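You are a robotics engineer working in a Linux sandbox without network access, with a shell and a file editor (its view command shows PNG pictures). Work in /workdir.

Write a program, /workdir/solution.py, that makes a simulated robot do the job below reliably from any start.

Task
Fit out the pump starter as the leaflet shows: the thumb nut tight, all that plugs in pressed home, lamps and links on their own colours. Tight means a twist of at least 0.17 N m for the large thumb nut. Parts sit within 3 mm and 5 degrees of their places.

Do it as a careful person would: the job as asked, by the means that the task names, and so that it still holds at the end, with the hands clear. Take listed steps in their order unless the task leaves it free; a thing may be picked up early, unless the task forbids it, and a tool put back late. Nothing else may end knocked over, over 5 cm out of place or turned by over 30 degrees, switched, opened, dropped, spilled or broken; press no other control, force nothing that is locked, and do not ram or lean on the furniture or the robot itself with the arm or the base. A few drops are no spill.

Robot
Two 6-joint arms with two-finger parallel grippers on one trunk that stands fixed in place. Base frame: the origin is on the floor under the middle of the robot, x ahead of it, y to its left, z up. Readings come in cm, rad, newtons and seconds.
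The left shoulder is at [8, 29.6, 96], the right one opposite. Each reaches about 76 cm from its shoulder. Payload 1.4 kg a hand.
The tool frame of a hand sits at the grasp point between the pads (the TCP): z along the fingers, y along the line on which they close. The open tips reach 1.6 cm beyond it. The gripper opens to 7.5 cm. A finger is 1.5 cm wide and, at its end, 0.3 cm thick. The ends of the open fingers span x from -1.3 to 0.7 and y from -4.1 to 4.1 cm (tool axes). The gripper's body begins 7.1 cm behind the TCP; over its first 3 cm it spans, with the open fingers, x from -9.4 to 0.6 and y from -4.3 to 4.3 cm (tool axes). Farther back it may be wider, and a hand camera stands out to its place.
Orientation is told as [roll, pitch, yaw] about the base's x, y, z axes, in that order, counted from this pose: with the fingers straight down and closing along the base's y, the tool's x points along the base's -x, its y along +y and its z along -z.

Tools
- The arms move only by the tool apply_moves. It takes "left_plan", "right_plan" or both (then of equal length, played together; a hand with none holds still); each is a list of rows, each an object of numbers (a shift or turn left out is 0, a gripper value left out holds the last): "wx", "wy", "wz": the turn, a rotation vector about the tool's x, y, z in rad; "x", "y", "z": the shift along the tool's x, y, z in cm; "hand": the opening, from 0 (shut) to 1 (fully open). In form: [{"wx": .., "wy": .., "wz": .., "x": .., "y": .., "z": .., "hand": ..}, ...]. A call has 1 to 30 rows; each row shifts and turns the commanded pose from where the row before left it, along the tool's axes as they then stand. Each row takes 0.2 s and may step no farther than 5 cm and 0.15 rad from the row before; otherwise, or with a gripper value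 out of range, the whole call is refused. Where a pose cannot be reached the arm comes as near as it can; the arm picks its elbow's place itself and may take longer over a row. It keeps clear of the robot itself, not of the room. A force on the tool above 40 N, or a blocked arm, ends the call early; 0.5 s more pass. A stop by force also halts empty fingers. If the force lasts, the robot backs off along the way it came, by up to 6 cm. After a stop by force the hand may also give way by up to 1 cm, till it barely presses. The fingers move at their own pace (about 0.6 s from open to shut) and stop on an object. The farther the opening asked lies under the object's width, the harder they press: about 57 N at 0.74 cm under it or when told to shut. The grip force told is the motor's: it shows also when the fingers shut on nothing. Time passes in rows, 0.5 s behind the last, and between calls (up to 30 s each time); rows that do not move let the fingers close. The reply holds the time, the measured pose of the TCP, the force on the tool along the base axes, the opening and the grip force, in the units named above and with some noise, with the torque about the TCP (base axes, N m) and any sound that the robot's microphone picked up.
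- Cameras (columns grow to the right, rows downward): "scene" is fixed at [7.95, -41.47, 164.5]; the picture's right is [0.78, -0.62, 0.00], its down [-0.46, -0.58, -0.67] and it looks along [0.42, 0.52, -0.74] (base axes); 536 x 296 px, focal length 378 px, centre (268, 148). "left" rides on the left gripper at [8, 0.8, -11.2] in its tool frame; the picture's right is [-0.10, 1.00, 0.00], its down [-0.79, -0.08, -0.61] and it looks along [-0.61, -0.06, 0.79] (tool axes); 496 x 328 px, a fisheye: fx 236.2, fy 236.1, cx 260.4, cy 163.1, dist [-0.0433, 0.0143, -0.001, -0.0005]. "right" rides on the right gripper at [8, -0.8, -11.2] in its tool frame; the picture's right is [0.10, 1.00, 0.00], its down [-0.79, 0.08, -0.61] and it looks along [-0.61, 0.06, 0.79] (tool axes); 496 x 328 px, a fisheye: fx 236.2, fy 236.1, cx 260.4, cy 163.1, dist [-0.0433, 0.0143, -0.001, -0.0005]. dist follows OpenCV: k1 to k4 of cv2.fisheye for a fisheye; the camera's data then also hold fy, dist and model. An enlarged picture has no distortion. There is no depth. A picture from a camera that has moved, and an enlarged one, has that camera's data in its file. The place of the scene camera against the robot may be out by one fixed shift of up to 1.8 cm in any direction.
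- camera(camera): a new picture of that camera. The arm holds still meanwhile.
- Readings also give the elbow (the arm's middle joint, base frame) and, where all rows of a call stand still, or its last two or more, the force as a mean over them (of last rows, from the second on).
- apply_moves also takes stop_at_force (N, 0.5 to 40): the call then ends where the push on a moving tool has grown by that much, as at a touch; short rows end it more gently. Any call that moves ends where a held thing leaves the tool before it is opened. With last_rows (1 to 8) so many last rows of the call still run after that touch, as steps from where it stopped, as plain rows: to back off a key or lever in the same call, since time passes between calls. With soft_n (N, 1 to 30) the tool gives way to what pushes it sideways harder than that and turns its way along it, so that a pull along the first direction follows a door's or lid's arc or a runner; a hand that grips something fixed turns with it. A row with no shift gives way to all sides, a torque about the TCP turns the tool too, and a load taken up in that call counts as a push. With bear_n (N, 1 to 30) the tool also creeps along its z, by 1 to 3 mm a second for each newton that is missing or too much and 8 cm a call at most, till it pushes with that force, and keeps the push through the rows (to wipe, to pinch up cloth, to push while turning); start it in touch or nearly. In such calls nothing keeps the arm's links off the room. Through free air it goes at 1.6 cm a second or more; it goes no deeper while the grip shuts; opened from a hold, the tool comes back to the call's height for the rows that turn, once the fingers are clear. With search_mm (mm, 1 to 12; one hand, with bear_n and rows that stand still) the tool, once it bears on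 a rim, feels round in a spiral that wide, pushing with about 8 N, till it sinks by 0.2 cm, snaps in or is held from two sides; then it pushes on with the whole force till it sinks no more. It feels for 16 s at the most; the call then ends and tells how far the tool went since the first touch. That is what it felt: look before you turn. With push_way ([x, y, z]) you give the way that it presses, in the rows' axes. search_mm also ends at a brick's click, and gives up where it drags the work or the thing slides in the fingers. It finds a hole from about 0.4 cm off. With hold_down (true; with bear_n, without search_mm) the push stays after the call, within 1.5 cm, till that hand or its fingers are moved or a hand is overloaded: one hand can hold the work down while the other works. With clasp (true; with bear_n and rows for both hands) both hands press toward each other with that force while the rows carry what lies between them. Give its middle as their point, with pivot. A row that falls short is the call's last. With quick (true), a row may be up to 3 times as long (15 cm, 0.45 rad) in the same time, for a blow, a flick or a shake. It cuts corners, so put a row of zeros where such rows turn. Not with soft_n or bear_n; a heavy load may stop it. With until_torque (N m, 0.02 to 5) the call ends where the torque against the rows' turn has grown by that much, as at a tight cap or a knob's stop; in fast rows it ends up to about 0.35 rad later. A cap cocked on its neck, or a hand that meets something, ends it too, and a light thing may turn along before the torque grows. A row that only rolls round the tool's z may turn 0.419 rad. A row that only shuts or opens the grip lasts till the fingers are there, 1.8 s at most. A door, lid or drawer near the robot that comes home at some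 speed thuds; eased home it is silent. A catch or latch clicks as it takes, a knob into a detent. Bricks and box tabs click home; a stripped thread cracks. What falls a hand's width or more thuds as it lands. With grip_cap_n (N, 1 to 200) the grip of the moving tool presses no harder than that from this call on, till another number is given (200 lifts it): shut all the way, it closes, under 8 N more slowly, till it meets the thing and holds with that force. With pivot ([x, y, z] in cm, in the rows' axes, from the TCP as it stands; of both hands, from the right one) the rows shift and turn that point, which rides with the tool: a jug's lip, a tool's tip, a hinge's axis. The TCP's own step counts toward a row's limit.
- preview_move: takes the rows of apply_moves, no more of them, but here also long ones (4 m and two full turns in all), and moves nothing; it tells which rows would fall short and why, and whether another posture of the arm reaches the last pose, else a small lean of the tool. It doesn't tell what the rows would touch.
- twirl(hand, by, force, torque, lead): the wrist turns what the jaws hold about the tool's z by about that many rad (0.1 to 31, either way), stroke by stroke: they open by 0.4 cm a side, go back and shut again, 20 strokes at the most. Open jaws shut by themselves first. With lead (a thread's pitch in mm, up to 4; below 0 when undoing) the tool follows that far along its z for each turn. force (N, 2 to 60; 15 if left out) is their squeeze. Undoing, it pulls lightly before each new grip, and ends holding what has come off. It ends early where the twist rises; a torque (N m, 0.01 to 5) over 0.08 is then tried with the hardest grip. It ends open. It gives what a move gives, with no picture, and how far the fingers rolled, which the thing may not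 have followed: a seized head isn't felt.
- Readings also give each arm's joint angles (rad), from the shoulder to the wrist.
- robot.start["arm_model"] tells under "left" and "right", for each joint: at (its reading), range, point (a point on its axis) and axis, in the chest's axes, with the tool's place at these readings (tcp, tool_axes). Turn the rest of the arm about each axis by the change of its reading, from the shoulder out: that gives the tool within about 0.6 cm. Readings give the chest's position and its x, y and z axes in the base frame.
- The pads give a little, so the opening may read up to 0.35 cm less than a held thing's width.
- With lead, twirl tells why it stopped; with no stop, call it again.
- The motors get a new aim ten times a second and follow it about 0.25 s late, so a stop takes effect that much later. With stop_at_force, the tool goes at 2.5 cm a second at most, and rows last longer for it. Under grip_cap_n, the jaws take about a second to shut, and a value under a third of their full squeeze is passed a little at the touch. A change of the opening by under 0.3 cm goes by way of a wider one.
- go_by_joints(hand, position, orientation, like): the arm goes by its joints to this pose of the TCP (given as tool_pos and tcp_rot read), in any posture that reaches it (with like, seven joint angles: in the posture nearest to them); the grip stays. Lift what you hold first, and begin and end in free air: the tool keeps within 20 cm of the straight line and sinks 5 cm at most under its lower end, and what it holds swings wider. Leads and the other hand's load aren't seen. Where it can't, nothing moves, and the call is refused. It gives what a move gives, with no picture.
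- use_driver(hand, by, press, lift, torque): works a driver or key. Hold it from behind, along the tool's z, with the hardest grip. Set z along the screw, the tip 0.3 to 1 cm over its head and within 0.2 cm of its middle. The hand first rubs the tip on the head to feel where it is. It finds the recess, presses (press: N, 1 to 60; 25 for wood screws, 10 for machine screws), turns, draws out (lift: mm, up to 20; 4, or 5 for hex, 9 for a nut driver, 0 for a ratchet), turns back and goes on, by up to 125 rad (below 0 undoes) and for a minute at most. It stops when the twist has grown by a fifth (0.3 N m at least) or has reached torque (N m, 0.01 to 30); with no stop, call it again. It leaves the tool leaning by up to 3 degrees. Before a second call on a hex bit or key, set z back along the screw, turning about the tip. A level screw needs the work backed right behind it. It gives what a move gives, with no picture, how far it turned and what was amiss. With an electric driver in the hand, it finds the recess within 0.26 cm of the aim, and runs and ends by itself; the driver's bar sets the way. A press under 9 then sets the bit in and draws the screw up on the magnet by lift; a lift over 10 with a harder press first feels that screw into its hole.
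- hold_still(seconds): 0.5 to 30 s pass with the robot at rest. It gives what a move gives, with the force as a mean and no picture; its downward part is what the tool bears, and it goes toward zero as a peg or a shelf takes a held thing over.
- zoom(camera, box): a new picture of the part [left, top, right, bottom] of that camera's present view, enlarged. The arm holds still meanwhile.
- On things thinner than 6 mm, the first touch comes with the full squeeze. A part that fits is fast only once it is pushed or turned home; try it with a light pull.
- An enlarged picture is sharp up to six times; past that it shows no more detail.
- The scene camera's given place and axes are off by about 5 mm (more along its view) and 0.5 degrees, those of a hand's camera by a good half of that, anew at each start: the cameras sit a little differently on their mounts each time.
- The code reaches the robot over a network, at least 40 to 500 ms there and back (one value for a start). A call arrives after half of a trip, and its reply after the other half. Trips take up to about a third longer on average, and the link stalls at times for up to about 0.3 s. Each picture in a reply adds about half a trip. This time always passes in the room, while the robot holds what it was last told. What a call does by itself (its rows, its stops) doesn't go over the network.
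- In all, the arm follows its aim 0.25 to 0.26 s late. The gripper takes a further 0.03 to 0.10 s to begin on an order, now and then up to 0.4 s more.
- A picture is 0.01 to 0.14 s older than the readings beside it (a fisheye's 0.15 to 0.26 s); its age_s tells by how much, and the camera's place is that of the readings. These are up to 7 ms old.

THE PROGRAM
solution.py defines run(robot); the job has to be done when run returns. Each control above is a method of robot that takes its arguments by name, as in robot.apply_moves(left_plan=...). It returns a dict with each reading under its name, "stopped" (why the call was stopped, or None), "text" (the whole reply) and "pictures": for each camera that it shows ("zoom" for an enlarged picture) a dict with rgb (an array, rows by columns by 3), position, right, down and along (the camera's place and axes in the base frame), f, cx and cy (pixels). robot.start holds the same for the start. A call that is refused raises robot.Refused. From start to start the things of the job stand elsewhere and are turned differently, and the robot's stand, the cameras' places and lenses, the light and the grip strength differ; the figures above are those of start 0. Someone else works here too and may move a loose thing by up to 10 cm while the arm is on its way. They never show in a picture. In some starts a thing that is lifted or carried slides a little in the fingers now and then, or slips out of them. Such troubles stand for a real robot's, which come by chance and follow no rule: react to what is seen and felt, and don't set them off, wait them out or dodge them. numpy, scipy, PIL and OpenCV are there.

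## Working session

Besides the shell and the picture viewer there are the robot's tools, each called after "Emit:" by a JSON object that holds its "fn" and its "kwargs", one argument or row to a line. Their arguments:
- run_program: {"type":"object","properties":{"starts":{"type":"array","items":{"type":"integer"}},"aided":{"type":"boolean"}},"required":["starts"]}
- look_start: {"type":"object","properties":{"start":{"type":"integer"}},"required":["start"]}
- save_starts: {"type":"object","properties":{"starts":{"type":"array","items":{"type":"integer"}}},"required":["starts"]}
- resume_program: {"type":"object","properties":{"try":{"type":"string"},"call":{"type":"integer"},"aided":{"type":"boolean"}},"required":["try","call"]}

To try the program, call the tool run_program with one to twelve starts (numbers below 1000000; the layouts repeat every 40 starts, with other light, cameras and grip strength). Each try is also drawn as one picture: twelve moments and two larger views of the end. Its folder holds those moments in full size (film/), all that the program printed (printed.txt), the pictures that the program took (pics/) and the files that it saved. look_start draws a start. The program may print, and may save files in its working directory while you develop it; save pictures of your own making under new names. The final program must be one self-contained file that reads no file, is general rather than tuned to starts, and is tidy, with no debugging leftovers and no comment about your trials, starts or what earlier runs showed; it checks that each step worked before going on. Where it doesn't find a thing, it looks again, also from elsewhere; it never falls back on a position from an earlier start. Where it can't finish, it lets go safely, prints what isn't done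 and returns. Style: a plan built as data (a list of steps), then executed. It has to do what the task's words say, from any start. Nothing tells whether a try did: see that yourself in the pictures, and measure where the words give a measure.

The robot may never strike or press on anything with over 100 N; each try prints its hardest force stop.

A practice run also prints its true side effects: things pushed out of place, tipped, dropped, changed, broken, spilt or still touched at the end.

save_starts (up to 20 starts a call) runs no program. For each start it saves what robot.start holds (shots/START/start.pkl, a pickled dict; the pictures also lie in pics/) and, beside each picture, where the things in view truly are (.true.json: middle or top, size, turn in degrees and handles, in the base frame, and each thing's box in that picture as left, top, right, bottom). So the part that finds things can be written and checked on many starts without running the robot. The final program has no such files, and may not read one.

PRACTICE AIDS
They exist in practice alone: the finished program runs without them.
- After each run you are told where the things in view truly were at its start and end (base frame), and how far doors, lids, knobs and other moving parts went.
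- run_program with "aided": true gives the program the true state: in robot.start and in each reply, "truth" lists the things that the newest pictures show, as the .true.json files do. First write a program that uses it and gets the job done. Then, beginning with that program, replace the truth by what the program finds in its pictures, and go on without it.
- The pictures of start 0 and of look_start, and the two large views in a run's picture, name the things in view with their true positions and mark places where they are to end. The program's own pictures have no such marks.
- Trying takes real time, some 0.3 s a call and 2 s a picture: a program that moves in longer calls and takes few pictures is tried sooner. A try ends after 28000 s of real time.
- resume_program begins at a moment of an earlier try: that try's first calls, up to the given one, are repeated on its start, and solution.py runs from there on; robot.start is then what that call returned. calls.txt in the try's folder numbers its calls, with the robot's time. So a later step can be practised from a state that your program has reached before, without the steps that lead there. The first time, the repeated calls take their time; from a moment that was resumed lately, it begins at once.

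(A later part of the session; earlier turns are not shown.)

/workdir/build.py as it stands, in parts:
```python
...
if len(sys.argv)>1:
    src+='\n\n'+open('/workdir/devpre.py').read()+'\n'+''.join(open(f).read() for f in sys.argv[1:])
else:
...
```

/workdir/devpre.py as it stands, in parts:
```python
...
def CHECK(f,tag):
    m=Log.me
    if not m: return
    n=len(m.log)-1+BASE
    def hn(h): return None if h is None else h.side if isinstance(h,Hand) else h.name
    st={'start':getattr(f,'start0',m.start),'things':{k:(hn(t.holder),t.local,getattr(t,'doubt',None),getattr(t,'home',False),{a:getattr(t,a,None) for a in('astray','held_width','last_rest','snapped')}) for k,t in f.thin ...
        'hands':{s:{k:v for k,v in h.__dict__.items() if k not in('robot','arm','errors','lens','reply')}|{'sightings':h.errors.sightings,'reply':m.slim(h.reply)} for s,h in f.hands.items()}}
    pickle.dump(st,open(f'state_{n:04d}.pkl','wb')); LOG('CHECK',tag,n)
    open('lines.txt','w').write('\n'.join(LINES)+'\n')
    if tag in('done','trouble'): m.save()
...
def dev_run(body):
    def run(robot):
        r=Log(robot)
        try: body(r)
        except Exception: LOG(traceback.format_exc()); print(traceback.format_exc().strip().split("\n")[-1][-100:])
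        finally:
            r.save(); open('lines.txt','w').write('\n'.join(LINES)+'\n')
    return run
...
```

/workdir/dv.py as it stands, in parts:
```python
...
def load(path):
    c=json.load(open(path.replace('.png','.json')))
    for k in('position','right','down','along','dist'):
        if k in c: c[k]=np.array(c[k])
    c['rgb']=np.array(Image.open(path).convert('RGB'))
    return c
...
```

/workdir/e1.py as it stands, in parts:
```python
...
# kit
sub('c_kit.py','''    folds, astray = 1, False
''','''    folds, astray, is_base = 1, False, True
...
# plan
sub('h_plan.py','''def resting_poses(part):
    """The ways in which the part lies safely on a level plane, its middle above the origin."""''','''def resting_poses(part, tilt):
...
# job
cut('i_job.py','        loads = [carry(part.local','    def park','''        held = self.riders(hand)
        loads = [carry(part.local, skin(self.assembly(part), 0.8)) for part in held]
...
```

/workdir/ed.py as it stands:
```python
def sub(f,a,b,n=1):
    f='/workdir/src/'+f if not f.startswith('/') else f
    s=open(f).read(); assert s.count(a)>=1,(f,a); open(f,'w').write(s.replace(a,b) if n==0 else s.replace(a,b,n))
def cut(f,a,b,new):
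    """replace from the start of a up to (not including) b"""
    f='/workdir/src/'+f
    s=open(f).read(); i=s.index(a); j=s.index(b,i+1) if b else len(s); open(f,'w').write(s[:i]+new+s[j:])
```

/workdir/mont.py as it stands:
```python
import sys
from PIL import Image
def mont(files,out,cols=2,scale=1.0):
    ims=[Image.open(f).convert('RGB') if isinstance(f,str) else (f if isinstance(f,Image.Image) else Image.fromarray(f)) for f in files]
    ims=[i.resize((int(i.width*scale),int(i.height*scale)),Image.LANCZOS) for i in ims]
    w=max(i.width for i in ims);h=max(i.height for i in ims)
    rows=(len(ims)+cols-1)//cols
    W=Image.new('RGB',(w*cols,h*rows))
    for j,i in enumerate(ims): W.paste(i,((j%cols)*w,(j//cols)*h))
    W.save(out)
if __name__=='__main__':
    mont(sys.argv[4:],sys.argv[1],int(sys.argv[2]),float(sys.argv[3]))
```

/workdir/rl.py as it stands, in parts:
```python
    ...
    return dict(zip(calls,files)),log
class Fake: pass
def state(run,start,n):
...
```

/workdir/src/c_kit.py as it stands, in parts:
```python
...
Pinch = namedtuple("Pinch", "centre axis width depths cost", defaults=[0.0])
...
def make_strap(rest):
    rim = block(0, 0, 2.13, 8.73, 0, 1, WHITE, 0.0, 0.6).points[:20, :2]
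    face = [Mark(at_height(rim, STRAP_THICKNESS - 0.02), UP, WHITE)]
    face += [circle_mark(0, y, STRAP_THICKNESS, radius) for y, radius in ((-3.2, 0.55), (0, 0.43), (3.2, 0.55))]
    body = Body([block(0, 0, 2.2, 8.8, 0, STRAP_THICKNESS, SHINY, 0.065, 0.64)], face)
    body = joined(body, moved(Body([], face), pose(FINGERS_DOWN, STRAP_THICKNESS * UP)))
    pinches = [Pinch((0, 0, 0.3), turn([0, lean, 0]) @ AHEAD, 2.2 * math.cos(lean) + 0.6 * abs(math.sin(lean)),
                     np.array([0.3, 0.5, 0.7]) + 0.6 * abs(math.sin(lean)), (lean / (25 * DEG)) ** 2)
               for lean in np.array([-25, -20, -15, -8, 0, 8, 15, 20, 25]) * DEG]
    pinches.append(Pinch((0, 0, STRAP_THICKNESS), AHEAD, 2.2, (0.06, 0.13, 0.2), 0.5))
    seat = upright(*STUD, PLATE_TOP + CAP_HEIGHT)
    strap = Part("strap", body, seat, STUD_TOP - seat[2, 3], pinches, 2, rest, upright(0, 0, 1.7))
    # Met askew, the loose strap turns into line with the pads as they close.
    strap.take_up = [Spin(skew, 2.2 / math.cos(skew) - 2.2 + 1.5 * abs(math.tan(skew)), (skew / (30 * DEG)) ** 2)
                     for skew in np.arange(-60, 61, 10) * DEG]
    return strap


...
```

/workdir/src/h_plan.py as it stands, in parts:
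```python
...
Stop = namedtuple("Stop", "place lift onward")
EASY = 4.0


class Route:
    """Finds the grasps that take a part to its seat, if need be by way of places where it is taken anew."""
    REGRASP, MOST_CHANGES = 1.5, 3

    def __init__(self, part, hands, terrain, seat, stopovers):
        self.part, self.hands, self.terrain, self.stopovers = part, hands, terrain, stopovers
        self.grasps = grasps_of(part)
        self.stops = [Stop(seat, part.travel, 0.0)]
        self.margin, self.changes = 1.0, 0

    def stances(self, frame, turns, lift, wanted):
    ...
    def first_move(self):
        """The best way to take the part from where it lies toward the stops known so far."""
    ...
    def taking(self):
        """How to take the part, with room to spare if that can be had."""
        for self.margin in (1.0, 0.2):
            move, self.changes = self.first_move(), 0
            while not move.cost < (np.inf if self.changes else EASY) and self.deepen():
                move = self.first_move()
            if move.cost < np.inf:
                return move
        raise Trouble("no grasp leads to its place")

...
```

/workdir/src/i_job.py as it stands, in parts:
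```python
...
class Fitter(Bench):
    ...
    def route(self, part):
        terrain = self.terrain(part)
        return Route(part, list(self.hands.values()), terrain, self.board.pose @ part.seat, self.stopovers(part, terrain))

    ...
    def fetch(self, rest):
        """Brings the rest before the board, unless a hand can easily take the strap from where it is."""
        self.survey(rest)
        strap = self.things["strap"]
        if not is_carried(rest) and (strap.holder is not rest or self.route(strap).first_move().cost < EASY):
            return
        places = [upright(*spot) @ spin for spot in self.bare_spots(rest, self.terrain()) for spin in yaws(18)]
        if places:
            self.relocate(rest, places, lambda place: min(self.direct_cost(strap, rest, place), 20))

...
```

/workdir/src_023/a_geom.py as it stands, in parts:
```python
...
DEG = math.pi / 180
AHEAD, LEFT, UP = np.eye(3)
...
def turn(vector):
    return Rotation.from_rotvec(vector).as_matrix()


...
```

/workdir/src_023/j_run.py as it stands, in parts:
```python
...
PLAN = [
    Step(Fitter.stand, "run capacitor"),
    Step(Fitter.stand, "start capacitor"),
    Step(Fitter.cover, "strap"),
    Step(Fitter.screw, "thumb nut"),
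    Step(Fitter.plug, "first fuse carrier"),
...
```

```bash
cd /workdir && cat > e2.py <<'EOF'
from ed import *
cut('c_kit.py','    pinches = [Pinch((0, 0, 0.3), turn','    pinches.append(Pinch((0, 0, STRAP','''    # Leaned pads meet two opposite edges of the strap, and the upper pad has the lesser overlap.
    pinches = [Pinch((0, 0, 0.3), turn([0, lean, 0]) @ AHEAD, 2.2 * math.cos(lean) + 0.6 * abs(math.sin(lean)),
                     [overlap + 1.1 * abs(math.sin(lean)) - 0.3 * math.cos(lean)], (lean / (25 * DEG)) ** 2 + risk)
               for lean in np.array([-25, -20, -15, -8, 0, 8, 15, 20, 25]) * DEG
               for overlap, risk in ((0.36, 1.6), (0.54, 0.2), (0.75, 0.0))]
''')
sub('i_job.py','self.route(strap).first_move().cost < EASY)','self.route(strap).first_move().cost < 10)')
sub('i_job.py','unless a hand can easily take the strap from where it is.','unless a hand can take the strap from there straight to the studs.')
sub('h_plan.py','EASY = 4.0\n','')
sub('h_plan.py','REGRASP, MOST_CHANGES = 1.5, 3','EASY, REGRASP, MOST_CHANGES = 4.0, 1.5, 3')
sub('h_plan.py','self.changes else EASY)','self.changes else self.EASY)')
sub('/workdir/devpre.py',"('astray','held_width','last_rest','snapped')","('astray','held_width','last_rest','snapped','origin','seat')")
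EOF
python e2.py; grep -n "class Fake" *.py; sed -i 's/^class Fake: pass/class Fake: Refused=KeyError/' rl.py; export OMP_NUM_THREADS=1;  python t15.py "(0,17)" & python t15.py "(20,34)"; wait
cat > x2.py <<'EOF'
del PLAN[5:]
run=dev_run(run)
EOF
python build.py x2.py
```

```text
rl.py:7:class Fake: pass
t_find.py:4:class Fake:
t_plan.py:4:class Fake: Refused=KeyError
20 direct inf | 2.7r (68,-16) tilt 50 az 25 yax 25 g[-3.1  2.4] > (42,8) hd -20 | strap 7.4l lean -25 tip [ 0.23  0.   -0.2 ] skew 0 (42,8) tilt 25 az -20 yax 70 | 1.7r (40,9) tilt 45 az -20 yax -20 g[-2.9  2.4] > (71,-15) hd 25 23s
 0 direct inf | 2.2r (62,-18) tilt 35 az -2 yax -2 g[-2.8  2.5] > (44,8) hd -20 | strap 7.4l lean -25 tip [ 0.23  0.   -0.2 ] skew 0 (44,8) tilt 25 az -20 yax 70 | 1.1r (42,9) tilt 35 az -20 yax -20 g[-2.7  2.5] > (65,-18) hd -2 32s
17 direct inf | 6.4r (68,-11) tilt 40 az 8 yax 8 g[-2.9  2.4] > (44,4) hd 0 | strap 8.8l lean 20 tip [ 0.13 -0.23 -0.07] skew 0 (44,5) tilt 36 az -59 yax -90 | 3.3r (45,4) tilt 50 az 0 yax -0 g[0.7 2.4] > (70,-11) hd 8 11s
34 direct inf | 2.9r (67,-9) tilt 50 az 10 yax 10 g[-3.1  2.4] > (44,8) hd -20 | strap 7.4l lean -25 tip [ 0.23  0.   -0.2 ] skew 0 (44,8) tilt 25 az -20 yax 70 | 1.8r (42,9) tilt 50 az -20 yax -20 g[-3.1  2.4] > (70,-11) hd 10 32s
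```

Emit:
{"fn": "run_program", "kwargs": {
  "starts": [104,89,88,114,100,97,87,91]
}}

```text
start 104: the program ran to its end; ended at 628 s after 363 calls; force stops 0; side effects: none; picture: runs/024_start104/film.png
truly, at the start (base frame, cm): start capacitor middle [68.5, 35.7, 77.6], turned -94.0 degrees; run capacitor middle [63.9, 26.9, 77.6], turned -95.0 degrees; capacitor strap middle [73.2, -15.5, 76.0], turned -103.0 degrees; fuse carrier middle [50.9, 37.7, 76.5], turned -75.0 degrees; plug-in relay middle [43.3, 35.7, 76.7], turned -75.0 degrees; fuse carrier middle [52.3, 32.2, 76.5], turned -75.0 degrees; plug-in relay middle [44.7, 30.3, 76.7], turned -75.0 degrees; red pilot lamp middle [50.6, -14.7, 76.3], turned -91.0 degrees; red link plug middle [44.6, -19.2, 76.2], turned -91.0 degrees; yellow pilot lamp middle [50.6, -19.1, 76.3], turned -91.0 degrees; yellow link plug middle [44.7, -10.0, 76.2], turned -91.0 degrees; green pilot lamp middle [50.6, -10.3, 76.3], turned -91.0 degrees; blue link plug middle [44.6, -14.6, 76.2], turned -91.0 degrees; large thumb nut middle [64.8, -8.3, 74.7], turned -109.0 degrees; brown mailer left front ear middle [41.8, -39.5, 74.1], turned to -0.0 degrees (shut 90.0, open 0.0); brown mailer front wall middle [41.7, -51.0, 74.1], turned to 0.0 degrees (shut 90.0, open 0.0)
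truly, at the end (base frame, cm): start capacitor middle [65.1, 15.8, 78.8], turned -121.0 degrees; run capacitor middle [65.1, 9.4, 78.8], turned 166.0 degrees; capacitor strap middle [65.1, 12.6, 82.1], turned -90.0 degrees; fuse carrier middle [50.9, 37.7, 76.5], turned -75.0 degrees; plug-in relay middle [43.3, 35.7, 76.7], turned -75.0 degrees; fuse carrier middle [52.3, 32.2, 76.5], turned -75.0 degrees; plug-in relay middle [44.7, 30.3, 76.7], turned -75.0 degrees; red pilot lamp middle [50.6, -14.7, 76.3], turned -91.0 degrees; red link plug middle [44.6, -19.2, 76.2], turned -91.0 degrees; yellow pilot lamp middle [50.6, -19.1, 76.3], turned -91.0 degrees; yellow link plug middle [44.7, -10.0, 76.2], turned -91.0 degrees; green pilot lamp middle [50.6, -10.3, 76.3], turned -91.0 degrees; blue link plug middle [44.6, -14.6, 76.2], turned -91.0 degrees; large thumb nut middle [64.8, -8.3, 74.7], turned -109.0 degrees; brown mailer left front ear middle [41.8, -39.5, 74.1], turned to -0.0 degrees (shut 90.0, open 0.0); fuse block middle [48.1, 34.0, 74.7], turned -75.0 degrees
truly, parts that move: brown mailer left front ear turns from 90 (shut) to 0 (open) degrees: -0 at the start, -0 to -0 on the way, -0 at the end; brown mailer front wall turns from 90 (shut) to 0 (open) degrees: 0 at the start, 0 to 0 on the way, 0 at the end; brown mailer left inner wall turns from 90 (shut) to 0 (open) degrees: 0 at the start, 0 to 0 on the way, 0 at the end
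strap: the fingers did not close on it

start 89: the program ran to its end; ended at 635 s after 397 calls; force stops 0; side effects: none; picture: runs/024_start89/film.png
truly, at the start (base frame, cm): start capacitor middle [64.8, 36.2, 77.6], turned -55.0 degrees; run capacitor middle [67.8, 29.5, 77.6], turned -110.0 degrees; capacitor strap middle [66.9, -15.4, 76.0], turned -125.0 degrees; fuse carrier middle [51.3, 29.5, 76.5], turned -62.0 degrees; plug-in relay middle [44.4, 25.8, 76.7], turned -62.0 degrees; fuse carrier middle [53.9, 24.5, 76.5], turned -62.0 degrees; plug-in relay middle [47.0, 20.9, 76.7], turned -62.0 degrees; red pilot lamp middle [44.8, -14.8, 76.3], turned -93.0 degrees; red link plug middle [38.5, -19.0, 76.2], turned -93.0 degrees; yellow pilot lamp middle [44.5, -19.2, 76.3], turned -93.0 degrees; yellow link plug middle [39.0, -9.9, 76.2], turned -93.0 degrees; green pilot lamp middle [45.0, -10.4, 76.3], turned -93.0 degrees; blue link plug middle [38.8, -14.5, 76.2], turned -93.0 degrees; large thumb nut middle [55.1, -12.2, 74.7], turned -121.0 degrees; lamp block middle [41.8, -14.6, 74.7], turned -93.0 degrees; fuse block middle [49.4, 25.3, 74.7], turned -62.0 degrees
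truly, at the end (base frame, cm): start capacitor middle [65.1, 15.8, 78.8], turned -115.0 degrees; run capacitor middle [65.1, 9.4, 78.8], turned -82.0 degrees; capacitor strap middle [65.1, 12.6, 82.1], turned -90.0 degrees; fuse carrier middle [51.3, 29.5, 76.5], turned -62.0 degrees; plug-in relay middle [44.4, 25.8, 76.7], turned -62.0 degrees; fuse carrier middle [53.9, 24.5, 76.5], turned -62.0 degrees; plug-in relay middle [47.0, 20.9, 76.7], turned -62.0 degrees; red pilot lamp middle [44.8, -14.8, 76.3], turned -93.0 degrees; red link plug middle [38.5, -19.0, 76.2], turned -93.0 degrees; yellow pilot lamp middle [44.5, -19.2, 76.3], turned -93.0 degrees; yellow link plug middle [39.0, -9.9, 76.2], turned -93.0 degrees; green pilot lamp middle [45.0, -10.4, 76.3], turned -93.0 degrees; blue link plug middle [38.8, -14.5, 76.2], turned -93.0 degrees; large thumb nut middle [55.1, -12.2, 74.7], turned -121.0 degrees; brown mailer left front ear middle [41.8, -39.5, 74.1], turned to -0.0 degrees (shut 90.0, open 0.0); fuse block middle [49.4, 25.3, 74.7], turned -62.0 degrees
truly, parts that move: brown mailer left front ear turns from 90 (shut) to 0 (open) degrees: -0 at the start, -0 to -0 on the way, -0 at the end; brown mailer left inner wall turns from 90 (shut) to 0 (open) degrees: 0 at the start, 0 to 0 on the way, 0 at the end
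strap: the fingers did not close on it

start 88: the program ran to its end; ended at 504 s after 337 calls; force stops 0; side effects: none; picture: runs/024_start88/film.png
truly, at the start (base frame, cm): start capacitor middle [73.1, 35.9, 77.6], turned -82.0 degrees; run capacitor middle [63.3, 25.7, 77.6], turned -103.0 degrees; capacitor strap middle [68.0, -17.1, 76.0], turned -54.0 degrees; fuse carrier middle [53.0, 34.4, 76.5], turned -114.0 degrees; plug-in relay middle [45.9, 37.6, 76.7], turned -114.0 degrees; fuse carrier middle [50.7, 29.3, 76.5], turned -114.0 degrees; plug-in relay middle [43.6, 32.5, 76.7], turned -114.0 degrees; red pilot lamp middle [49.4, -6.9, 76.3], turned -88.0 degrees; red link plug middle [43.6, -11.7, 76.2], turned -88.0 degrees; yellow pilot lamp middle [49.6, -11.2, 76.3], turned -88.0 degrees; yellow link plug middle [43.2, -2.5, 76.2], turned -88.0 degrees; green pilot lamp middle [49.2, -2.5, 76.3], turned -88.0 degrees; blue link plug middle [43.4, -7.1, 76.2], turned -88.0 degrees; large thumb nut middle [55.5, -12.7, 74.7], turned -93.0 degrees; brown mailer left front ear middle [41.8, -39.5, 74.1], turned to -0.0 degrees (shut 90.0, open 0.0); brown mailer front wall middle [41.7, -51.0, 74.1], turned to 0.0 degrees (shut 90.0, open 0.0)
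truly, at the end (base frame, cm): start capacitor middle [65.1, 15.8, 78.8], turned -145.0 degrees; run capacitor middle [65.1, 9.4, 78.8], turned 160.0 degrees; capacitor strap middle [65.1, 12.6, 82.1], turned -90.0 degrees; fuse carrier middle [53.0, 34.4, 76.5], turned -114.0 degrees; plug-in relay middle [45.9, 37.6, 76.7], turned -114.0 degrees; fuse carrier middle [50.7, 29.3, 76.5], turned -114.0 degrees; plug-in relay middle [43.6, 32.5, 76.7], turned -114.0 degrees; red pilot lamp middle [49.4, -6.9, 76.3], turned -88.0 degrees; red link plug middle [43.6, -11.7, 76.2], turned -88.0 degrees; yellow pilot lamp middle [49.6, -11.2, 76.3], turned -88.0 degrees; yellow link plug middle [43.2, -2.5, 76.2], turned -88.0 degrees; green pilot lamp middle [49.2, -2.5, 76.3], turned -88.0 degrees; blue link plug middle [43.4, -7.1, 76.2], turned -88.0 degrees; large thumb nut middle [55.5, -12.7, 74.7], turned -93.0 degrees; brown mailer left front ear middle [41.8, -39.5, 74.1], turned to -0.0 degrees (shut 90.0, open 0.0); fuse block middle [48.6, 33.3, 74.7], turned -114.0 degrees
truly, parts that move: brown mailer left front ear turns from 90 (shut) to 0 (open) degrees: -0 at the start, -0 to -0 on the way, -0 at the end; brown mailer front wall turns from 90 (shut) to 0 (open) degrees: 0 at the start, 0 to 0 on the way, 0 at the end; brown mailer left inner wall turns from 90 (shut) to 0 (open) degrees: 0 at the start, 0 to 0 on the way, 0 at the end
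start capacitor: it does not come away

start 114: the program ran to its end; ended at 589 s after 370 calls; force stops 0; side effects: none; picture: runs/024_start114/film.png
truly, at the start (base frame, cm): start capacitor middle [70.3, 36.2, 77.6], turned -80.0 degrees; run capacitor middle [65.3, 27.1, 77.6], turned -100.0 degrees; capacitor strap middle [70.5, -8.4, 76.0], turned -80.0 degrees; fuse carrier middle [55.2, 29.3, 76.5], turned -86.0 degrees; plug-in relay middle [47.5, 28.7, 76.7], turned -86.0 degrees; fuse carrier middle [55.6, 23.7, 76.5], turned -86.0 degrees; plug-in relay middle [47.9, 23.1, 76.7], turned -86.0 degrees; red pilot lamp middle [45.0, -11.7, 76.3], turned -91.0 degrees; red link plug middle [38.9, -16.2, 76.2], turned -91.0 degrees; yellow pilot lamp middle [44.9, -16.1, 76.3], turned -91.0 degrees; yellow link plug middle [39.1, -7.0, 76.2], turned -91.0 degrees; green pilot lamp middle [45.1, -7.3, 76.3], turned -91.0 degrees; blue link plug middle [39.0, -11.6, 76.2], turned -91.0 degrees; large thumb nut middle [62.8, -16.9, 74.7], turned -111.0 degrees; lamp block middle [42.0, -11.6, 74.7], turned -91.0 degrees; fuse block middle [51.9, 26.2, 74.7], turned -86.0 degrees
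truly, at the end (base frame, cm): start capacitor middle [65.1, 15.8, 78.8], turned -139.0 degrees; run capacitor middle [65.1, 9.4, 78.8], turned -139.0 degrees; capacitor strap middle [65.1, 12.6, 82.1], turned -90.0 degrees; fuse carrier middle [55.2, 29.3, 76.5], turned -86.0 degrees; plug-in relay middle [47.5, 28.7, 76.7], turned -86.0 degrees; fuse carrier middle [55.6, 23.7, 76.5], turned -86.0 degrees; plug-in relay middle [47.9, 23.1, 76.7], turned -86.0 degrees; red pilot lamp middle [45.0, -11.7, 76.3], turned -91.0 degrees; red link plug middle [38.9, -16.2, 76.2], turned -91.0 degrees; yellow pilot lamp middle [44.9, -16.1, 76.3], turned -91.0 degrees; yellow link plug middle [39.1, -7.0, 76.2], turned -91.0 degrees; green pilot lamp middle [45.1, -7.3, 76.3], turned -91.0 degrees; blue link plug middle [39.0, -11.6, 76.2], turned -91.0 degrees; large thumb nut middle [62.8, -16.9, 74.7], turned -111.0 degrees; brown mailer left front ear middle [41.8, -39.5, 74.1], turned to -0.0 degrees (shut 90.0, open 0.0); lamp block middle [42.0, -11.6, 74.7], turned -91.0 degrees
truly, parts that move: brown mailer left front ear turns from 90 (shut) to 0 (open) degrees: -0 at the start, -0 to -0 on the way, -0 at the end

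start 100: the program ran to its end; ended at 560 s after 370 calls; force stops 0; side effects: none; picture: runs/024_start100/film.png
truly, at the start (base frame, cm): start capacitor middle [63.1, 36.0, 77.6], turned -100.0 degrees; run capacitor middle [69.8, 21.1, 77.6], turned -92.0 degrees; capacitor strap middle [70.9, -15.0, 76.0], turned -65.0 degrees; fuse carrier middle [50.4, 28.7, 76.5], turned -53.0 degrees; plug-in relay middle [44.2, 24.0, 76.7], turned -53.0 degrees; fuse carrier middle [53.8, 24.2, 76.5], turned -53.0 degrees; plug-in relay middle [47.5, 19.5, 76.7], turned -53.0 degrees; red pilot lamp middle [46.6, -5.4, 76.3], turned -73.0 degrees; red link plug middle [42.2, -11.6, 76.2], turned -73.0 degrees; yellow pilot lamp middle [47.9, -9.6, 76.3], turned -73.0 degrees; yellow link plug middle [39.5, -2.8, 76.2], turned -73.0 degrees; green pilot lamp middle [45.2, -1.2, 76.3], turned -73.0 degrees; blue link plug middle [40.8, -7.2, 76.2], turned -73.0 degrees; large thumb nut middle [57.9, -14.5, 74.7], turned -64.0 degrees; brown mailer left front ear middle [41.8, -39.5, 74.1], turned to -0.0 degrees (shut 90.0, open 0.0); brown mailer front wall middle [41.7, -51.0, 74.1], turned to 0.0 degrees (shut 90.0, open 0.0)
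truly, at the end (base frame, cm): start capacitor middle [65.1, 15.8, 78.8], turned -152.0 degrees; run capacitor middle [65.1, 9.4, 78.8], turned -125.0 degrees; capacitor strap middle [65.1, 12.6, 82.1], turned -90.0 degrees; fuse carrier middle [50.4, 28.7, 76.5], turned -53.0 degrees; plug-in relay middle [44.2, 24.0, 76.7], turned -53.0 degrees; fuse carrier middle [53.8, 24.2, 76.5], turned -53.0 degrees; plug-in relay middle [47.5, 19.5, 76.7], turned -53.0 degrees; red pilot lamp middle [46.6, -5.4, 76.3], turned -73.0 degrees; red link plug middle [42.2, -11.6, 76.2], turned -73.0 degrees; yellow pilot lamp middle [47.9, -9.6, 76.3], turned -73.0 degrees; yellow link plug middle [39.5, -2.8, 76.2], turned -73.0 degrees; green pilot lamp middle [45.2, -1.2, 76.3], turned -73.0 degrees; blue link plug middle [40.8, -7.2, 76.2], turned -73.0 degrees; large thumb nut middle [57.9, -14.5, 74.7], turned -64.0 degrees; brown mailer left front ear middle [41.8, -39.5, 74.1], turned to -0.0 degrees (shut 90.0, open 0.0); brown mailer left inner wall middle [50.5, -31.6, 74.1], turned to 0.0 degrees (shut 90.0, open 0.0)
truly, parts that move: brown mailer left front ear turns from 90 (shut) to 0 (open) degrees: -0 at the start, -0 to -0 on the way, -0 at the end; brown mailer front wall turns from 90 (shut) to 0 (open) degrees: 0 at the start, 0 to 0 on the way, 0 at the end; brown mailer left inner wall turns from 90 (shut) to 0 (open) degrees: 0 at the start, 0 to 0 on the way, 0 at the end

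start 97: the program ran to its end; ended at 263 s after 171 calls; force stops 5, the hardest at 40 N; side effects: none; picture: runs/024_start97/film.png
truly, at the start (base frame, cm): start capacitor middle [56.8, 35.7, 77.6], turned -107.0 degrees; run capacitor middle [69.3, 27.7, 77.6], turned -98.0 degrees; capacitor strap middle [71.0, -10.4, 76.0], turned -82.0 degrees; fuse carrier middle [48.6, 20.1, 76.5], turned -94.0 degrees; plug-in relay middle [40.8, 20.7, 76.7], turned -94.0 degrees; fuse carrier middle [48.2, 14.5, 76.5], turned -94.0 degrees; plug-in relay middle [40.4, 15.1, 76.7], turned -94.0 degrees; red pilot lamp middle [51.5, -16.4, 76.3], turned -98.0 degrees; red link plug middle [44.9, -20.1, 76.2], turned -98.0 degrees; yellow pilot lamp middle [50.8, -20.8, 76.3], turned -98.0 degrees; yellow link plug middle [46.2, -11.0, 76.2], turned -98.0 degrees; green pilot lamp middle [52.1, -12.0, 76.3], turned -98.0 degrees; blue link plug middle [45.5, -15.6, 76.2], turned -98.0 degrees; large thumb nut middle [63.0, -16.2, 74.7], turned -103.0 degrees; brown mailer left front ear middle [41.8, -39.5, 74.1], turned to -0.0 degrees (shut 90.0, open 0.0); brown mailer front wall middle [41.7, -51.0, 74.1], turned to 0.0 degrees (shut 90.0, open 0.0)
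truly, at the end (base frame, cm): start capacitor middle [65.1, 15.8, 78.8], turned 169.0 degrees; run capacitor middle [65.1, 9.4, 78.8], turned -177.0 degrees; capacitor strap middle [71.0, -10.4, 76.0], turned -82.0 degrees; fuse carrier middle [48.6, 20.1, 76.5], turned -94.0 degrees; plug-in relay middle [40.8, 20.7, 76.7], turned -94.0 degrees; fuse carrier middle [48.2, 14.5, 76.5], turned -94.0 degrees; plug-in relay middle [40.4, 15.1, 76.7], turned -94.0 degrees; red pilot lamp middle [51.5, -16.4, 76.3], turned -98.0 degrees; red link plug middle [44.9, -20.1, 76.2], turned -98.0 degrees; yellow pilot lamp middle [50.8, -20.8, 76.3], turned -98.0 degrees; yellow link plug middle [46.2, -11.0, 76.2], turned -98.0 degrees; green pilot lamp middle [52.1, -12.0, 76.3], turned -98.0 degrees; blue link plug middle [45.5, -15.6, 76.2], turned -98.0 degrees; large thumb nut middle [63.0, -16.2, 74.7], turned -103.0 degrees; brown mailer left front ear middle [41.8, -39.5, 74.1], turned to -0.0 degrees (shut 90.0, open 0.0); fuse block middle [44.8, 17.6, 74.7], turned -94.0 degrees
truly, parts that move: brown mailer left front ear turns from 90 (shut) to 0 (open) degrees: -0 at the start, -0 to -0 on the way, -0 at the end; brown mailer front wall turns from 90 (shut) to 0 (open) degrees: 0 at the start, 0 to 0 on the way, 0 at the end
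strap rest: no grasp leads to its place
strap rest: no grasp leads to its place
strap rest: no grasp leads to its place
strap rest: no grasp leads to its place
strap rest: no grasp leads to its place
strap rest: no grasp leads to its place
strap rest: no grasp leads to its place
strap rest: no grasp leads to its place
Giving up (the strap rest could not be fitted). Not done: strap rest, strap, strap rest

start 87: the program ran to its end; ended at 485 s after 348 calls; force stops 0; side effects: none; picture: runs/024_start87/film.png
truly, at the start (base frame, cm): start capacitor middle [64.1, 33.6, 77.6], turned -103.0 degrees; run capacitor middle [62.0, 22.5, 77.6], turned -64.0 degrees; capacitor strap middle [70.0, -17.3, 76.0], turned -77.0 degrees; fuse carrier middle [52.1, 28.7, 76.5], turned -117.0 degrees; plug-in relay middle [45.1, 32.2, 76.7], turned -117.0 degrees; fuse carrier middle [49.6, 23.7, 76.5], turned -117.0 degrees; plug-in relay middle [42.6, 27.2, 76.7], turned -117.0 degrees; red pilot lamp middle [51.7, -15.4, 76.3], turned -95.0 degrees; red link plug middle [45.3, -19.5, 76.2], turned -95.0 degrees; yellow pilot lamp middle [51.3, -19.8, 76.3], turned -95.0 degrees; yellow link plug middle [46.1, -10.4, 76.2], turned -95.0 degrees; green pilot lamp middle [52.0, -11.1, 76.3], turned -95.0 degrees; blue link plug middle [45.7, -14.9, 76.2], turned -95.0 degrees; large thumb nut middle [66.8, -6.7, 74.7], turned -70.0 degrees; brown mailer left front ear middle [41.8, -39.5, 74.1], turned to -0.0 degrees (shut 90.0, open 0.0); brown mailer front wall middle [41.7, -51.0, 74.1], turned to 0.0 degrees (shut 90.0, open 0.0)
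truly, at the end (base frame, cm): start capacitor middle [65.1, 15.8, 78.8], turned -151.0 degrees; run capacitor middle [65.1, 9.4, 78.8], turned -36.0 degrees; capacitor strap middle [65.1, 12.6, 82.1], turned -90.0 degrees; fuse carrier middle [52.1, 28.7, 76.5], turned -117.0 degrees; plug-in relay middle [45.1, 32.2, 76.7], turned -117.0 degrees; fuse carrier middle [49.6, 23.7, 76.5], turned -117.0 degrees; plug-in relay middle [42.6, 27.2, 76.7], turned -117.0 degrees; red pilot lamp middle [51.7, -15.4, 76.3], turned -95.0 degrees; red link plug middle [45.3, -19.5, 76.2], turned -95.0 degrees; yellow pilot lamp middle [51.3, -19.8, 76.3], turned -95.0 degrees; yellow link plug middle [46.1, -10.4, 76.2], turned -95.0 degrees; green pilot lamp middle [52.0, -11.1, 76.3], turned -95.0 degrees; blue link plug middle [45.7, -14.9, 76.2], turned -95.0 degrees; large thumb nut middle [66.8, -6.7, 74.7], turned -70.0 degrees; brown mailer left front ear middle [41.8, -39.5, 74.1], turned to -0.0 degrees (shut 90.0, open 0.0); fuse block middle [47.6, 27.8, 74.7], turned -117.0 degrees
truly, parts that move: brown mailer left front ear turns from 90 (shut) to 0 (open) degrees: -0 at the start, -0 to -0 on the way, -0 at the end; brown mailer front wall turns from 90 (shut) to 0 (open) degrees: 0 at the start, 0 to 0 on the way, 0 at the end; brown mailer left inner wall turns from 90 (shut) to 0 (open) degrees: 0 at the start, 0 to 0 on the way, 0 at the end

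start 91: the program ran to its end; ended at 592 s after 362 calls; force stops 0; side effects: none; picture: runs/024_start91/film.png
truly, at the start (base frame, cm): start capacitor middle [75.8, 34.4, 77.6], turned -54.0 degrees; run capacitor middle [69.1, 24.8, 77.6], turned -85.0 degrees; capacitor strap middle [67.9, -13.7, 76.0], turned -90.0 degrees; fuse carrier middle [54.5, 37.9, 76.5], turned -93.0 degrees; plug-in relay middle [46.7, 38.3, 76.7], turned -93.0 degrees; fuse carrier middle [54.2, 32.3, 76.5], turned -93.0 degrees; plug-in relay middle [46.4, 32.7, 76.7], turned -93.0 degrees; red pilot lamp middle [47.0, -16.5, 76.3], turned -76.0 degrees; red link plug middle [42.3, -22.4, 76.2], turned -76.0 degrees; yellow pilot lamp middle [48.1, -20.8, 76.3], turned -76.0 degrees; yellow link plug middle [40.1, -13.5, 76.2], turned -76.0 degrees; green pilot lamp middle [46.0, -12.3, 76.3], turned -76.0 degrees; blue link plug middle [41.2, -17.9, 76.2], turned -76.0 degrees; large thumb nut middle [55.4, -16.1, 74.7], turned -67.0 degrees; brown mailer left front ear middle [41.8, -39.5, 74.1], turned to -0.0 degrees (shut 90.0, open 0.0); brown mailer front wall middle [41.7, -51.0, 74.1], turned to 0.0 degrees (shut 90.0, open 0.0)
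truly, at the end (base frame, cm): start capacitor middle [65.1, 15.8, 78.8], turned -105.0 degrees; run capacitor middle [65.1, 9.4, 78.8], turned -63.0 degrees; capacitor strap middle [65.1, 12.6, 82.1], turned -90.0 degrees; fuse carrier middle [54.5, 37.9, 76.5], turned -93.0 degrees; plug-in relay middle [46.7, 38.3, 76.7], turned -93.0 degrees; fuse carrier middle [54.2, 32.3, 76.5], turned -93.0 degrees; plug-in relay middle [46.4, 32.7, 76.7], turned -93.0 degrees; red pilot lamp middle [47.0, -16.5, 76.3], turned -76.0 degrees; red link plug middle [42.3, -22.4, 76.2], turned -76.0 degrees; yellow pilot lamp middle [48.1, -20.8, 76.3], turned -76.0 degrees; yellow link plug middle [40.1, -13.5, 76.2], turned -76.0 degrees; green pilot lamp middle [46.0, -12.3, 76.3], turned -76.0 degrees; blue link plug middle [41.2, -17.9, 76.2], turned -76.0 degrees; large thumb nut middle [55.4, -16.1, 74.7], turned -67.0 degrees; brown mailer left front ear middle [41.8, -39.5, 74.1], turned to -0.0 degrees (shut 90.0, open 0.0); lamp block middle [44.1, -17.2, 74.7], turned -76.0 degrees
truly, parts that move: brown mailer left front ear turns from 90 (shut) to 0 (open) degrees: -0 at the start, -0 to -0 on the way, -0 at the end; brown mailer front wall turns from 90 (shut) to 0 (open) degrees: 0 at the start, 0 to 0 on the way, 0 at the end
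```

```bash
cd /workdir; W=150 ./L 24 97 'STOP\|SAID\|taking\|reloc\|TROUBLE\|press\|at \[\|CHECK' | head -60; for s in 104 89; do echo == $s; W=170 ./L 24 $s 'strap\|closed\|settled\|lifted' | grep -v 'track\|search\|reloc' | head -40; done
```

```text
== 104
== 89
```

```bash
cd /workdir && cat L; W=150 ./L 24 97 'STOP|SAID|taking|reloc|TROUBLE|press|at \[|CHECK' | head -60; for s in 104 89; do echo == $s; W=170 ./L 24 $s 'strap|closed|settled|lifted' | grep -v 'track\|search\|reloc' | tail -n +7| head -32; done
```

```text
#!/bin/bash
# L run start [grep pattern]
grep -vE "^ |^Trace|^$|SAID ..stops so far: [0-9]+..$" runs/$(printf %03d $1)_start$2/lines.txt | grep -E "${3:-.}" | sed -E 's/ +/ /g; s/\[ /[/g; s/ \]/]/g; s/ [0-9]+s\]/]/; s/([^0-9])0\./\1\./g; s/np.float64//g' | cut -c1-${W:-190}
[30] taking run capacitor 9.761 left 10 1.0 [69.559 27.392 79.875 .045 2.356 -.019]
[35] taking run capacitor 8.078 left 10 1.0 [69.009 27.288 80.344 .042 2.007 -.027]
[54] CHECK held 54
[80] press 1.5 [-.246 .216 -.125 .008 .012 .004] [6.24 -.26 -.09] [.01, .01, .03]
[83] at [.013 .031 -.031 .004 .006 .002] False
[89] CHECK done 89
[89] taking start capacitor 1.426 left 1 1.0 [56.786 35.15 79.875 -.671 2.277 .278]
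[93] taking start capacitor 1.424 left 1 1.0 [56.765 35.465 79.875 -.672 2.277 .278]
[111] CHECK held 111
[129] press 1.5 [-.04 -.008 1.395 .005 .002 -.001] [4.4 .5 -.6] [-.05, .0, -.02]
[130] press 3 [-.056 .096 .793 .006 -. -.001] [.9 . -.5] [-.05, -.01, -.01]
[131] press 5 [-.103 .088 -.096 .014 .004 .002] [-.3 -.5 .9] [-.07, -.07, -.03]
[134] at [.02 .006 .034 .015 .002 .002] False
[141] CHECK done 141
[141] relocate [inf inf inf inf inf inf inf inf inf inf inf inf inf inf inf inf inf inf inf inf inf inf inf inf inf inf inf inf inf inf inf inf inf in
[141] TROUBLE strap rest no grasp leads to its place
[141] CHECK trouble 141
[143] relocate [inf inf inf inf inf inf inf inf inf inf inf inf inf inf inf inf inf inf inf inf inf inf inf inf inf inf inf inf inf inf inf inf inf in
[143] TROUBLE strap rest no grasp leads to its place
[143] CHECK trouble 143
[146] relocate [inf inf inf inf inf inf inf inf inf inf inf inf inf inf inf inf inf inf inf inf inf inf inf inf inf inf inf inf inf inf inf inf inf in
[146] TROUBLE strap rest no grasp leads to its place
[146] CHECK trouble 146
[149] SAID ['left hand out of reach, approached as far as the arm can: row 5 (row 5: the arm is stretched; short by .8 cm and .0 rad)']
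[149] relocate [inf inf inf inf inf inf inf inf inf inf inf inf inf inf inf inf inf inf inf inf inf inf inf inf inf inf inf inf inf inf inf inf inf in
[149] TROUBLE strap rest no grasp leads to its place
[149] CHECK trouble 149
[153] STOPPED stopped in row 3 (left hand): the force on the tool passed its limit at 40 N (the readings are from after the stop); the commanded pose 
[153] SAID ["left hand out of reach, approached as far as the arm can: row 2 (row 2: the arm can't take that pose from this posture; short by .5 cm an
[153] relocate [inf inf inf inf inf inf inf inf inf inf inf inf inf inf inf inf inf inf inf inf inf inf inf inf inf inf inf inf inf inf inf inf inf in
[153] TROUBLE strap rest no grasp leads to its place
[153] CHECK trouble 153
[157] STOPPED stopped in row 4 (left hand): the force on the tool passed its limit at 40 N (the readings are from after the stop); the commanded pose 
[157] SAID ["left hand out of reach, approached as far as the arm can: row 4 (row 4: the arm can't take that pose from this posture; short by .7 cm an
[157] relocate [inf inf inf inf inf inf inf inf inf inf inf inf inf inf inf inf inf inf inf inf inf inf inf inf inf inf inf inf inf inf inf inf inf in
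[157] TROUBLE strap rest no grasp leads to its place
[157] CHECK trouble 157
[161] STOPPED stopped in row 4 (left hand): the force on the tool passed its limit at 40 N (the readings are from after the stop); the commanded pose 
[161] SAID ["left hand out of reach, approached as far as the arm can: row 4 (row 4: the arm can't take that pose from this posture; short by .7 cm an
[161] relocate [inf inf inf inf inf inf inf inf inf inf inf inf inf inf inf inf inf inf inf inf inf inf inf inf inf inf inf inf inf inf inf inf inf in
[161] TROUBLE strap rest no grasp leads to its place
[161] CHECK trouble 161
[165] STOPPED stopped in row 3 (left hand): the force on the tool passed its limit at 40 N (the readings are from after the stop); the commanded pose 
[165] SAID ['stopped in row 3 (left hand): the force on the tool passed its limit at 40 N (the readings are from after the stop); the commanded pose i
[165] relocate [inf inf inf inf inf inf inf inf inf inf inf inf inf inf inf inf inf inf inf inf inf inf inf inf inf inf inf inf inf inf inf inf inf in
[165] TROUBLE strap rest no grasp leads to its place
[165] CHECK trouble 165
[169] STOPPED stopped in row 4 (left hand): the force on the tool passed its limit at 40 N (the readings are from after the stop); the commanded pose 
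[169] SAID ['stopped in row 4 (left hand): the force on the tool passed its limit at 40 N (the readings are from after the stop); the commanded pose i
== 104
[154] taking strap rest 4.312 right 1 1.0 [69.762 -15.887 76.449 .268 2.256 -.125]
[159] taking strap rest 4.661 right 1 1.0 [69.681 -15.538 76.449 .271 2.256 -.126]
[169] settled [-.038 . -.052 -.002 .007 .004]
[170] closed 4.09 4.22 54.2 [.189 -.092 -.045 .001 -.017 -.007]
[175] lifted [-.062 .031 2.75 .002 .009 .]
[177] grip strap rest .74 165 False [-.041 -.03 -.042 -.002 -.01 -.007]
[180] grip strap rest .79 85 False [-.011 .001 -.003 . -.001 .]
[184] grip strap rest .81 180 False [.004 .002 .003 -. -. -.001]
[205] taking strap 7.129 left 14 1.0 [44.558 7.6 76.973 -1.629 2.335 -.518]
[210] measure strap .85 72 False [.01 .055 .011 -.001 -.002 .004]
[210] taking strap 7.063 left 14 1.0 [44.745 7.426 76.973 -1.627 2.336 -.518]
[215] measure strap .94 171 False [-.118 -.04 .004 -.005 -.003 -.008]
[218] measure strap .96 172 False [.004 .003 .004 -.006 -.002 .001]
[230] settled [.18 -.142 .079 -.004 -.009 -.001]
[231] closed .55 2.247 53.9 [1.298 -.734 1.36 -.034 -.055 .005]
[231] TROUBLE strap the fingers did not close on it
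[234] taking strap 8.183 left 14 1.0 [45.007 7.905 76.96 2.157 1.358 -.303]
[238] measure strap .98 85 False [.079 -.13 .009 .001 -.002 .011]
[238] taking strap 8.286 left 14 1.0 [45.793 7.508 76.96 2.152 1.365 -.3]
[242] measure strap .83 142 False [.008 .057 -.026 -.003 . .004]
[246] measure strap .84 149 False [.008 .009 -.009 .001 . .001]
[258] settled [.137 .031 .047 .001 -.004 -.001]
[259] closed 2.13 2.273 54.2 [-.172 .038 -.076 .003 .007 .]
[264] lifted [-.312 .206 2.729 .005 .01 .008]
[266] grip strap .85 223 False [-.033 .147 .098 -.008 -.002 .001]
[270] grip strap .86 98 False [-.004 -.001 .005 -. . .]
[281] grip strap .82 213 False [-.007 -.003 .009 .002 . -.001]
[292] grip strap .87 98 False [.003 -. -.002 . -. -.]
[298] measure strap .85 141 False [-.001 .005 .052 -. -.003 -.001]
[298] confirm strap .849 [-.001 .005 .052 . . -.001]
[298] taking strap rest 2.253 right 1 1.0 [43.137 8.105 76.449 .404 2.24 -.188]
[303] taking strap rest 2.267 right 1 1.0 [42.972 7.995 76.449 .436 2.235 -.203]
== 89
[149] settled [-.031 .054 .067 -. -.004 -.006]
[150] closed 3.89 3.98 52.8 [-.041 -.001 -.099 -.002 . -.002]
[155] lifted [-.534 -.055 2.026 -.006 .021 -.003]
[194] taking strap rest 4.486 right 1 1.0 [66.05 -12.158 76.21 .661 2.279 -.274]
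[199] taking strap rest 4.238 right 1 1.0 [65.963 -12.089 76.21 .652 2.281 -.27]
[211] settled [-. .054 -.048 -.001 -. .001]
[212] closed 4.05 4.22 52.9 [-.048 -.012 .019 .002 .002 -.004]
[217] lifted [.034 .047 2.766 .003 .002 -.004]
[219] grip strap rest .9 273 False [-.107 -.01 .101 .002 -.028 -.004]
[222] grip strap rest .93 138 False [-.002 .002 . -. .001 .]
[226] grip strap rest .81 252 False [. -.001 .009 -.002 -.002 -.001]
[247] taking strap 7.823 left 13 1.0 [45.318 3.285 76.64 -1.627 2.336 -.518]
[252] measure strap .89 77 False [.002 .031 .012 -. -.002 -.003]
[252] taking strap 7.826 left 13 1.0 [45.415 3.099 76.64 -1.615 2.346 -.52]
[257] measure strap .95 167 False [-.08 -.026 .022 -.002 -.003 -.006]
[262] measure strap .97 169 False [-.011 -.008 .013 -.002 .001 -.001]
[274] settled [.181 -.119 .138 -.007 -.008 -.001]
[275] closed .56 2.247 53.1 [.647 -.416 .762 -.018 -.023 .012]
[275] TROUBLE strap the fingers did not close on it
[278] taking strap 9.305 left 13 1.0 [45.758 3.648 76.523 2.085 1.25 -.484]
[282] measure strap 1.0 89 False [-.022 -.025 .032 -.003 .002 -.001]
[282] taking strap 9.431 left 13 1.0 [44.94 4.249 76.578 2.126 1.299 -.396]
[287] measure strap .95 157 False [-.022 -.021 -.001 -.004 . -.001]
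[290] measure strap .95 160 False [.006 .026 -.015 -.004 .002 .]
[298] settled [.083 -.015 .038 -.001 -.002 -.002]
[299] closed 2.15 2.273 52.8 [-.028 -.062 .01 .001 -.002 -.002]
[304] lifted [-.217 .111 2.705 . .004 -.003]
[306] grip strap .87 229 False [.148 .097 -.01 -.001 -.008 .004]
[309] grip strap .88 98 False [-.003 -. .003 . . -.]
[323] grip strap .85 222 False [.011 -.001 -.016 .003 .002 -.003]
[330] grip strap .85 93 False [.001 . -.006 . . -.]
[338] measure strap .93 152 False [-.042 .024 .048 .005 .002 -.007]
```

```bash
cd /workdir && ls runs/024_start104 | grep -E "fit_02(1|2|3)" ; python - <<'EOF'
import pickle,numpy as np
np.set_printoptions(precision=2,suppress=True,linewidth=200)
for s,a,b in((104,218,234),(89,262,277)):
  log=pickle.load(open(f'runs/024_start{s}/log.pkl','rb'))
  for n in range(a,b):
    k,kw,r=log[n]; print(n,k[:5],np.array(r['left_tool_pos']),np.array(r['left_tcp_rot']),r['left_width'],np.array(r['left_force']),np.array(r['left_torque']))
EOF
python mont.py v/a.png 3 1 runs/024_start104/fit_0218_strap.jpg runs/024_start104/fit_0238_strap.jpg runs/024_start104/fit_0177_grip.jpg
```

```text
fit_0210_board.jpg
fit_0210_strap.jpg
fit_0210_strap_rest.jpg
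fit_0215_strap.jpg
fit_0215_strap_rest.jpg
fit_0218_strap.jpg
fit_0218_strap_rest.jpg
fit_0238_lamp_block.jpg
fit_0238_strap.jpg
fit_0238_strap_rest.jpg
fit_0238_thumb_nut.jpgTraceback (most recent call last):
  File "<stdin>", line 6, in <module>
KeyError: 'left_tool_pos'
```

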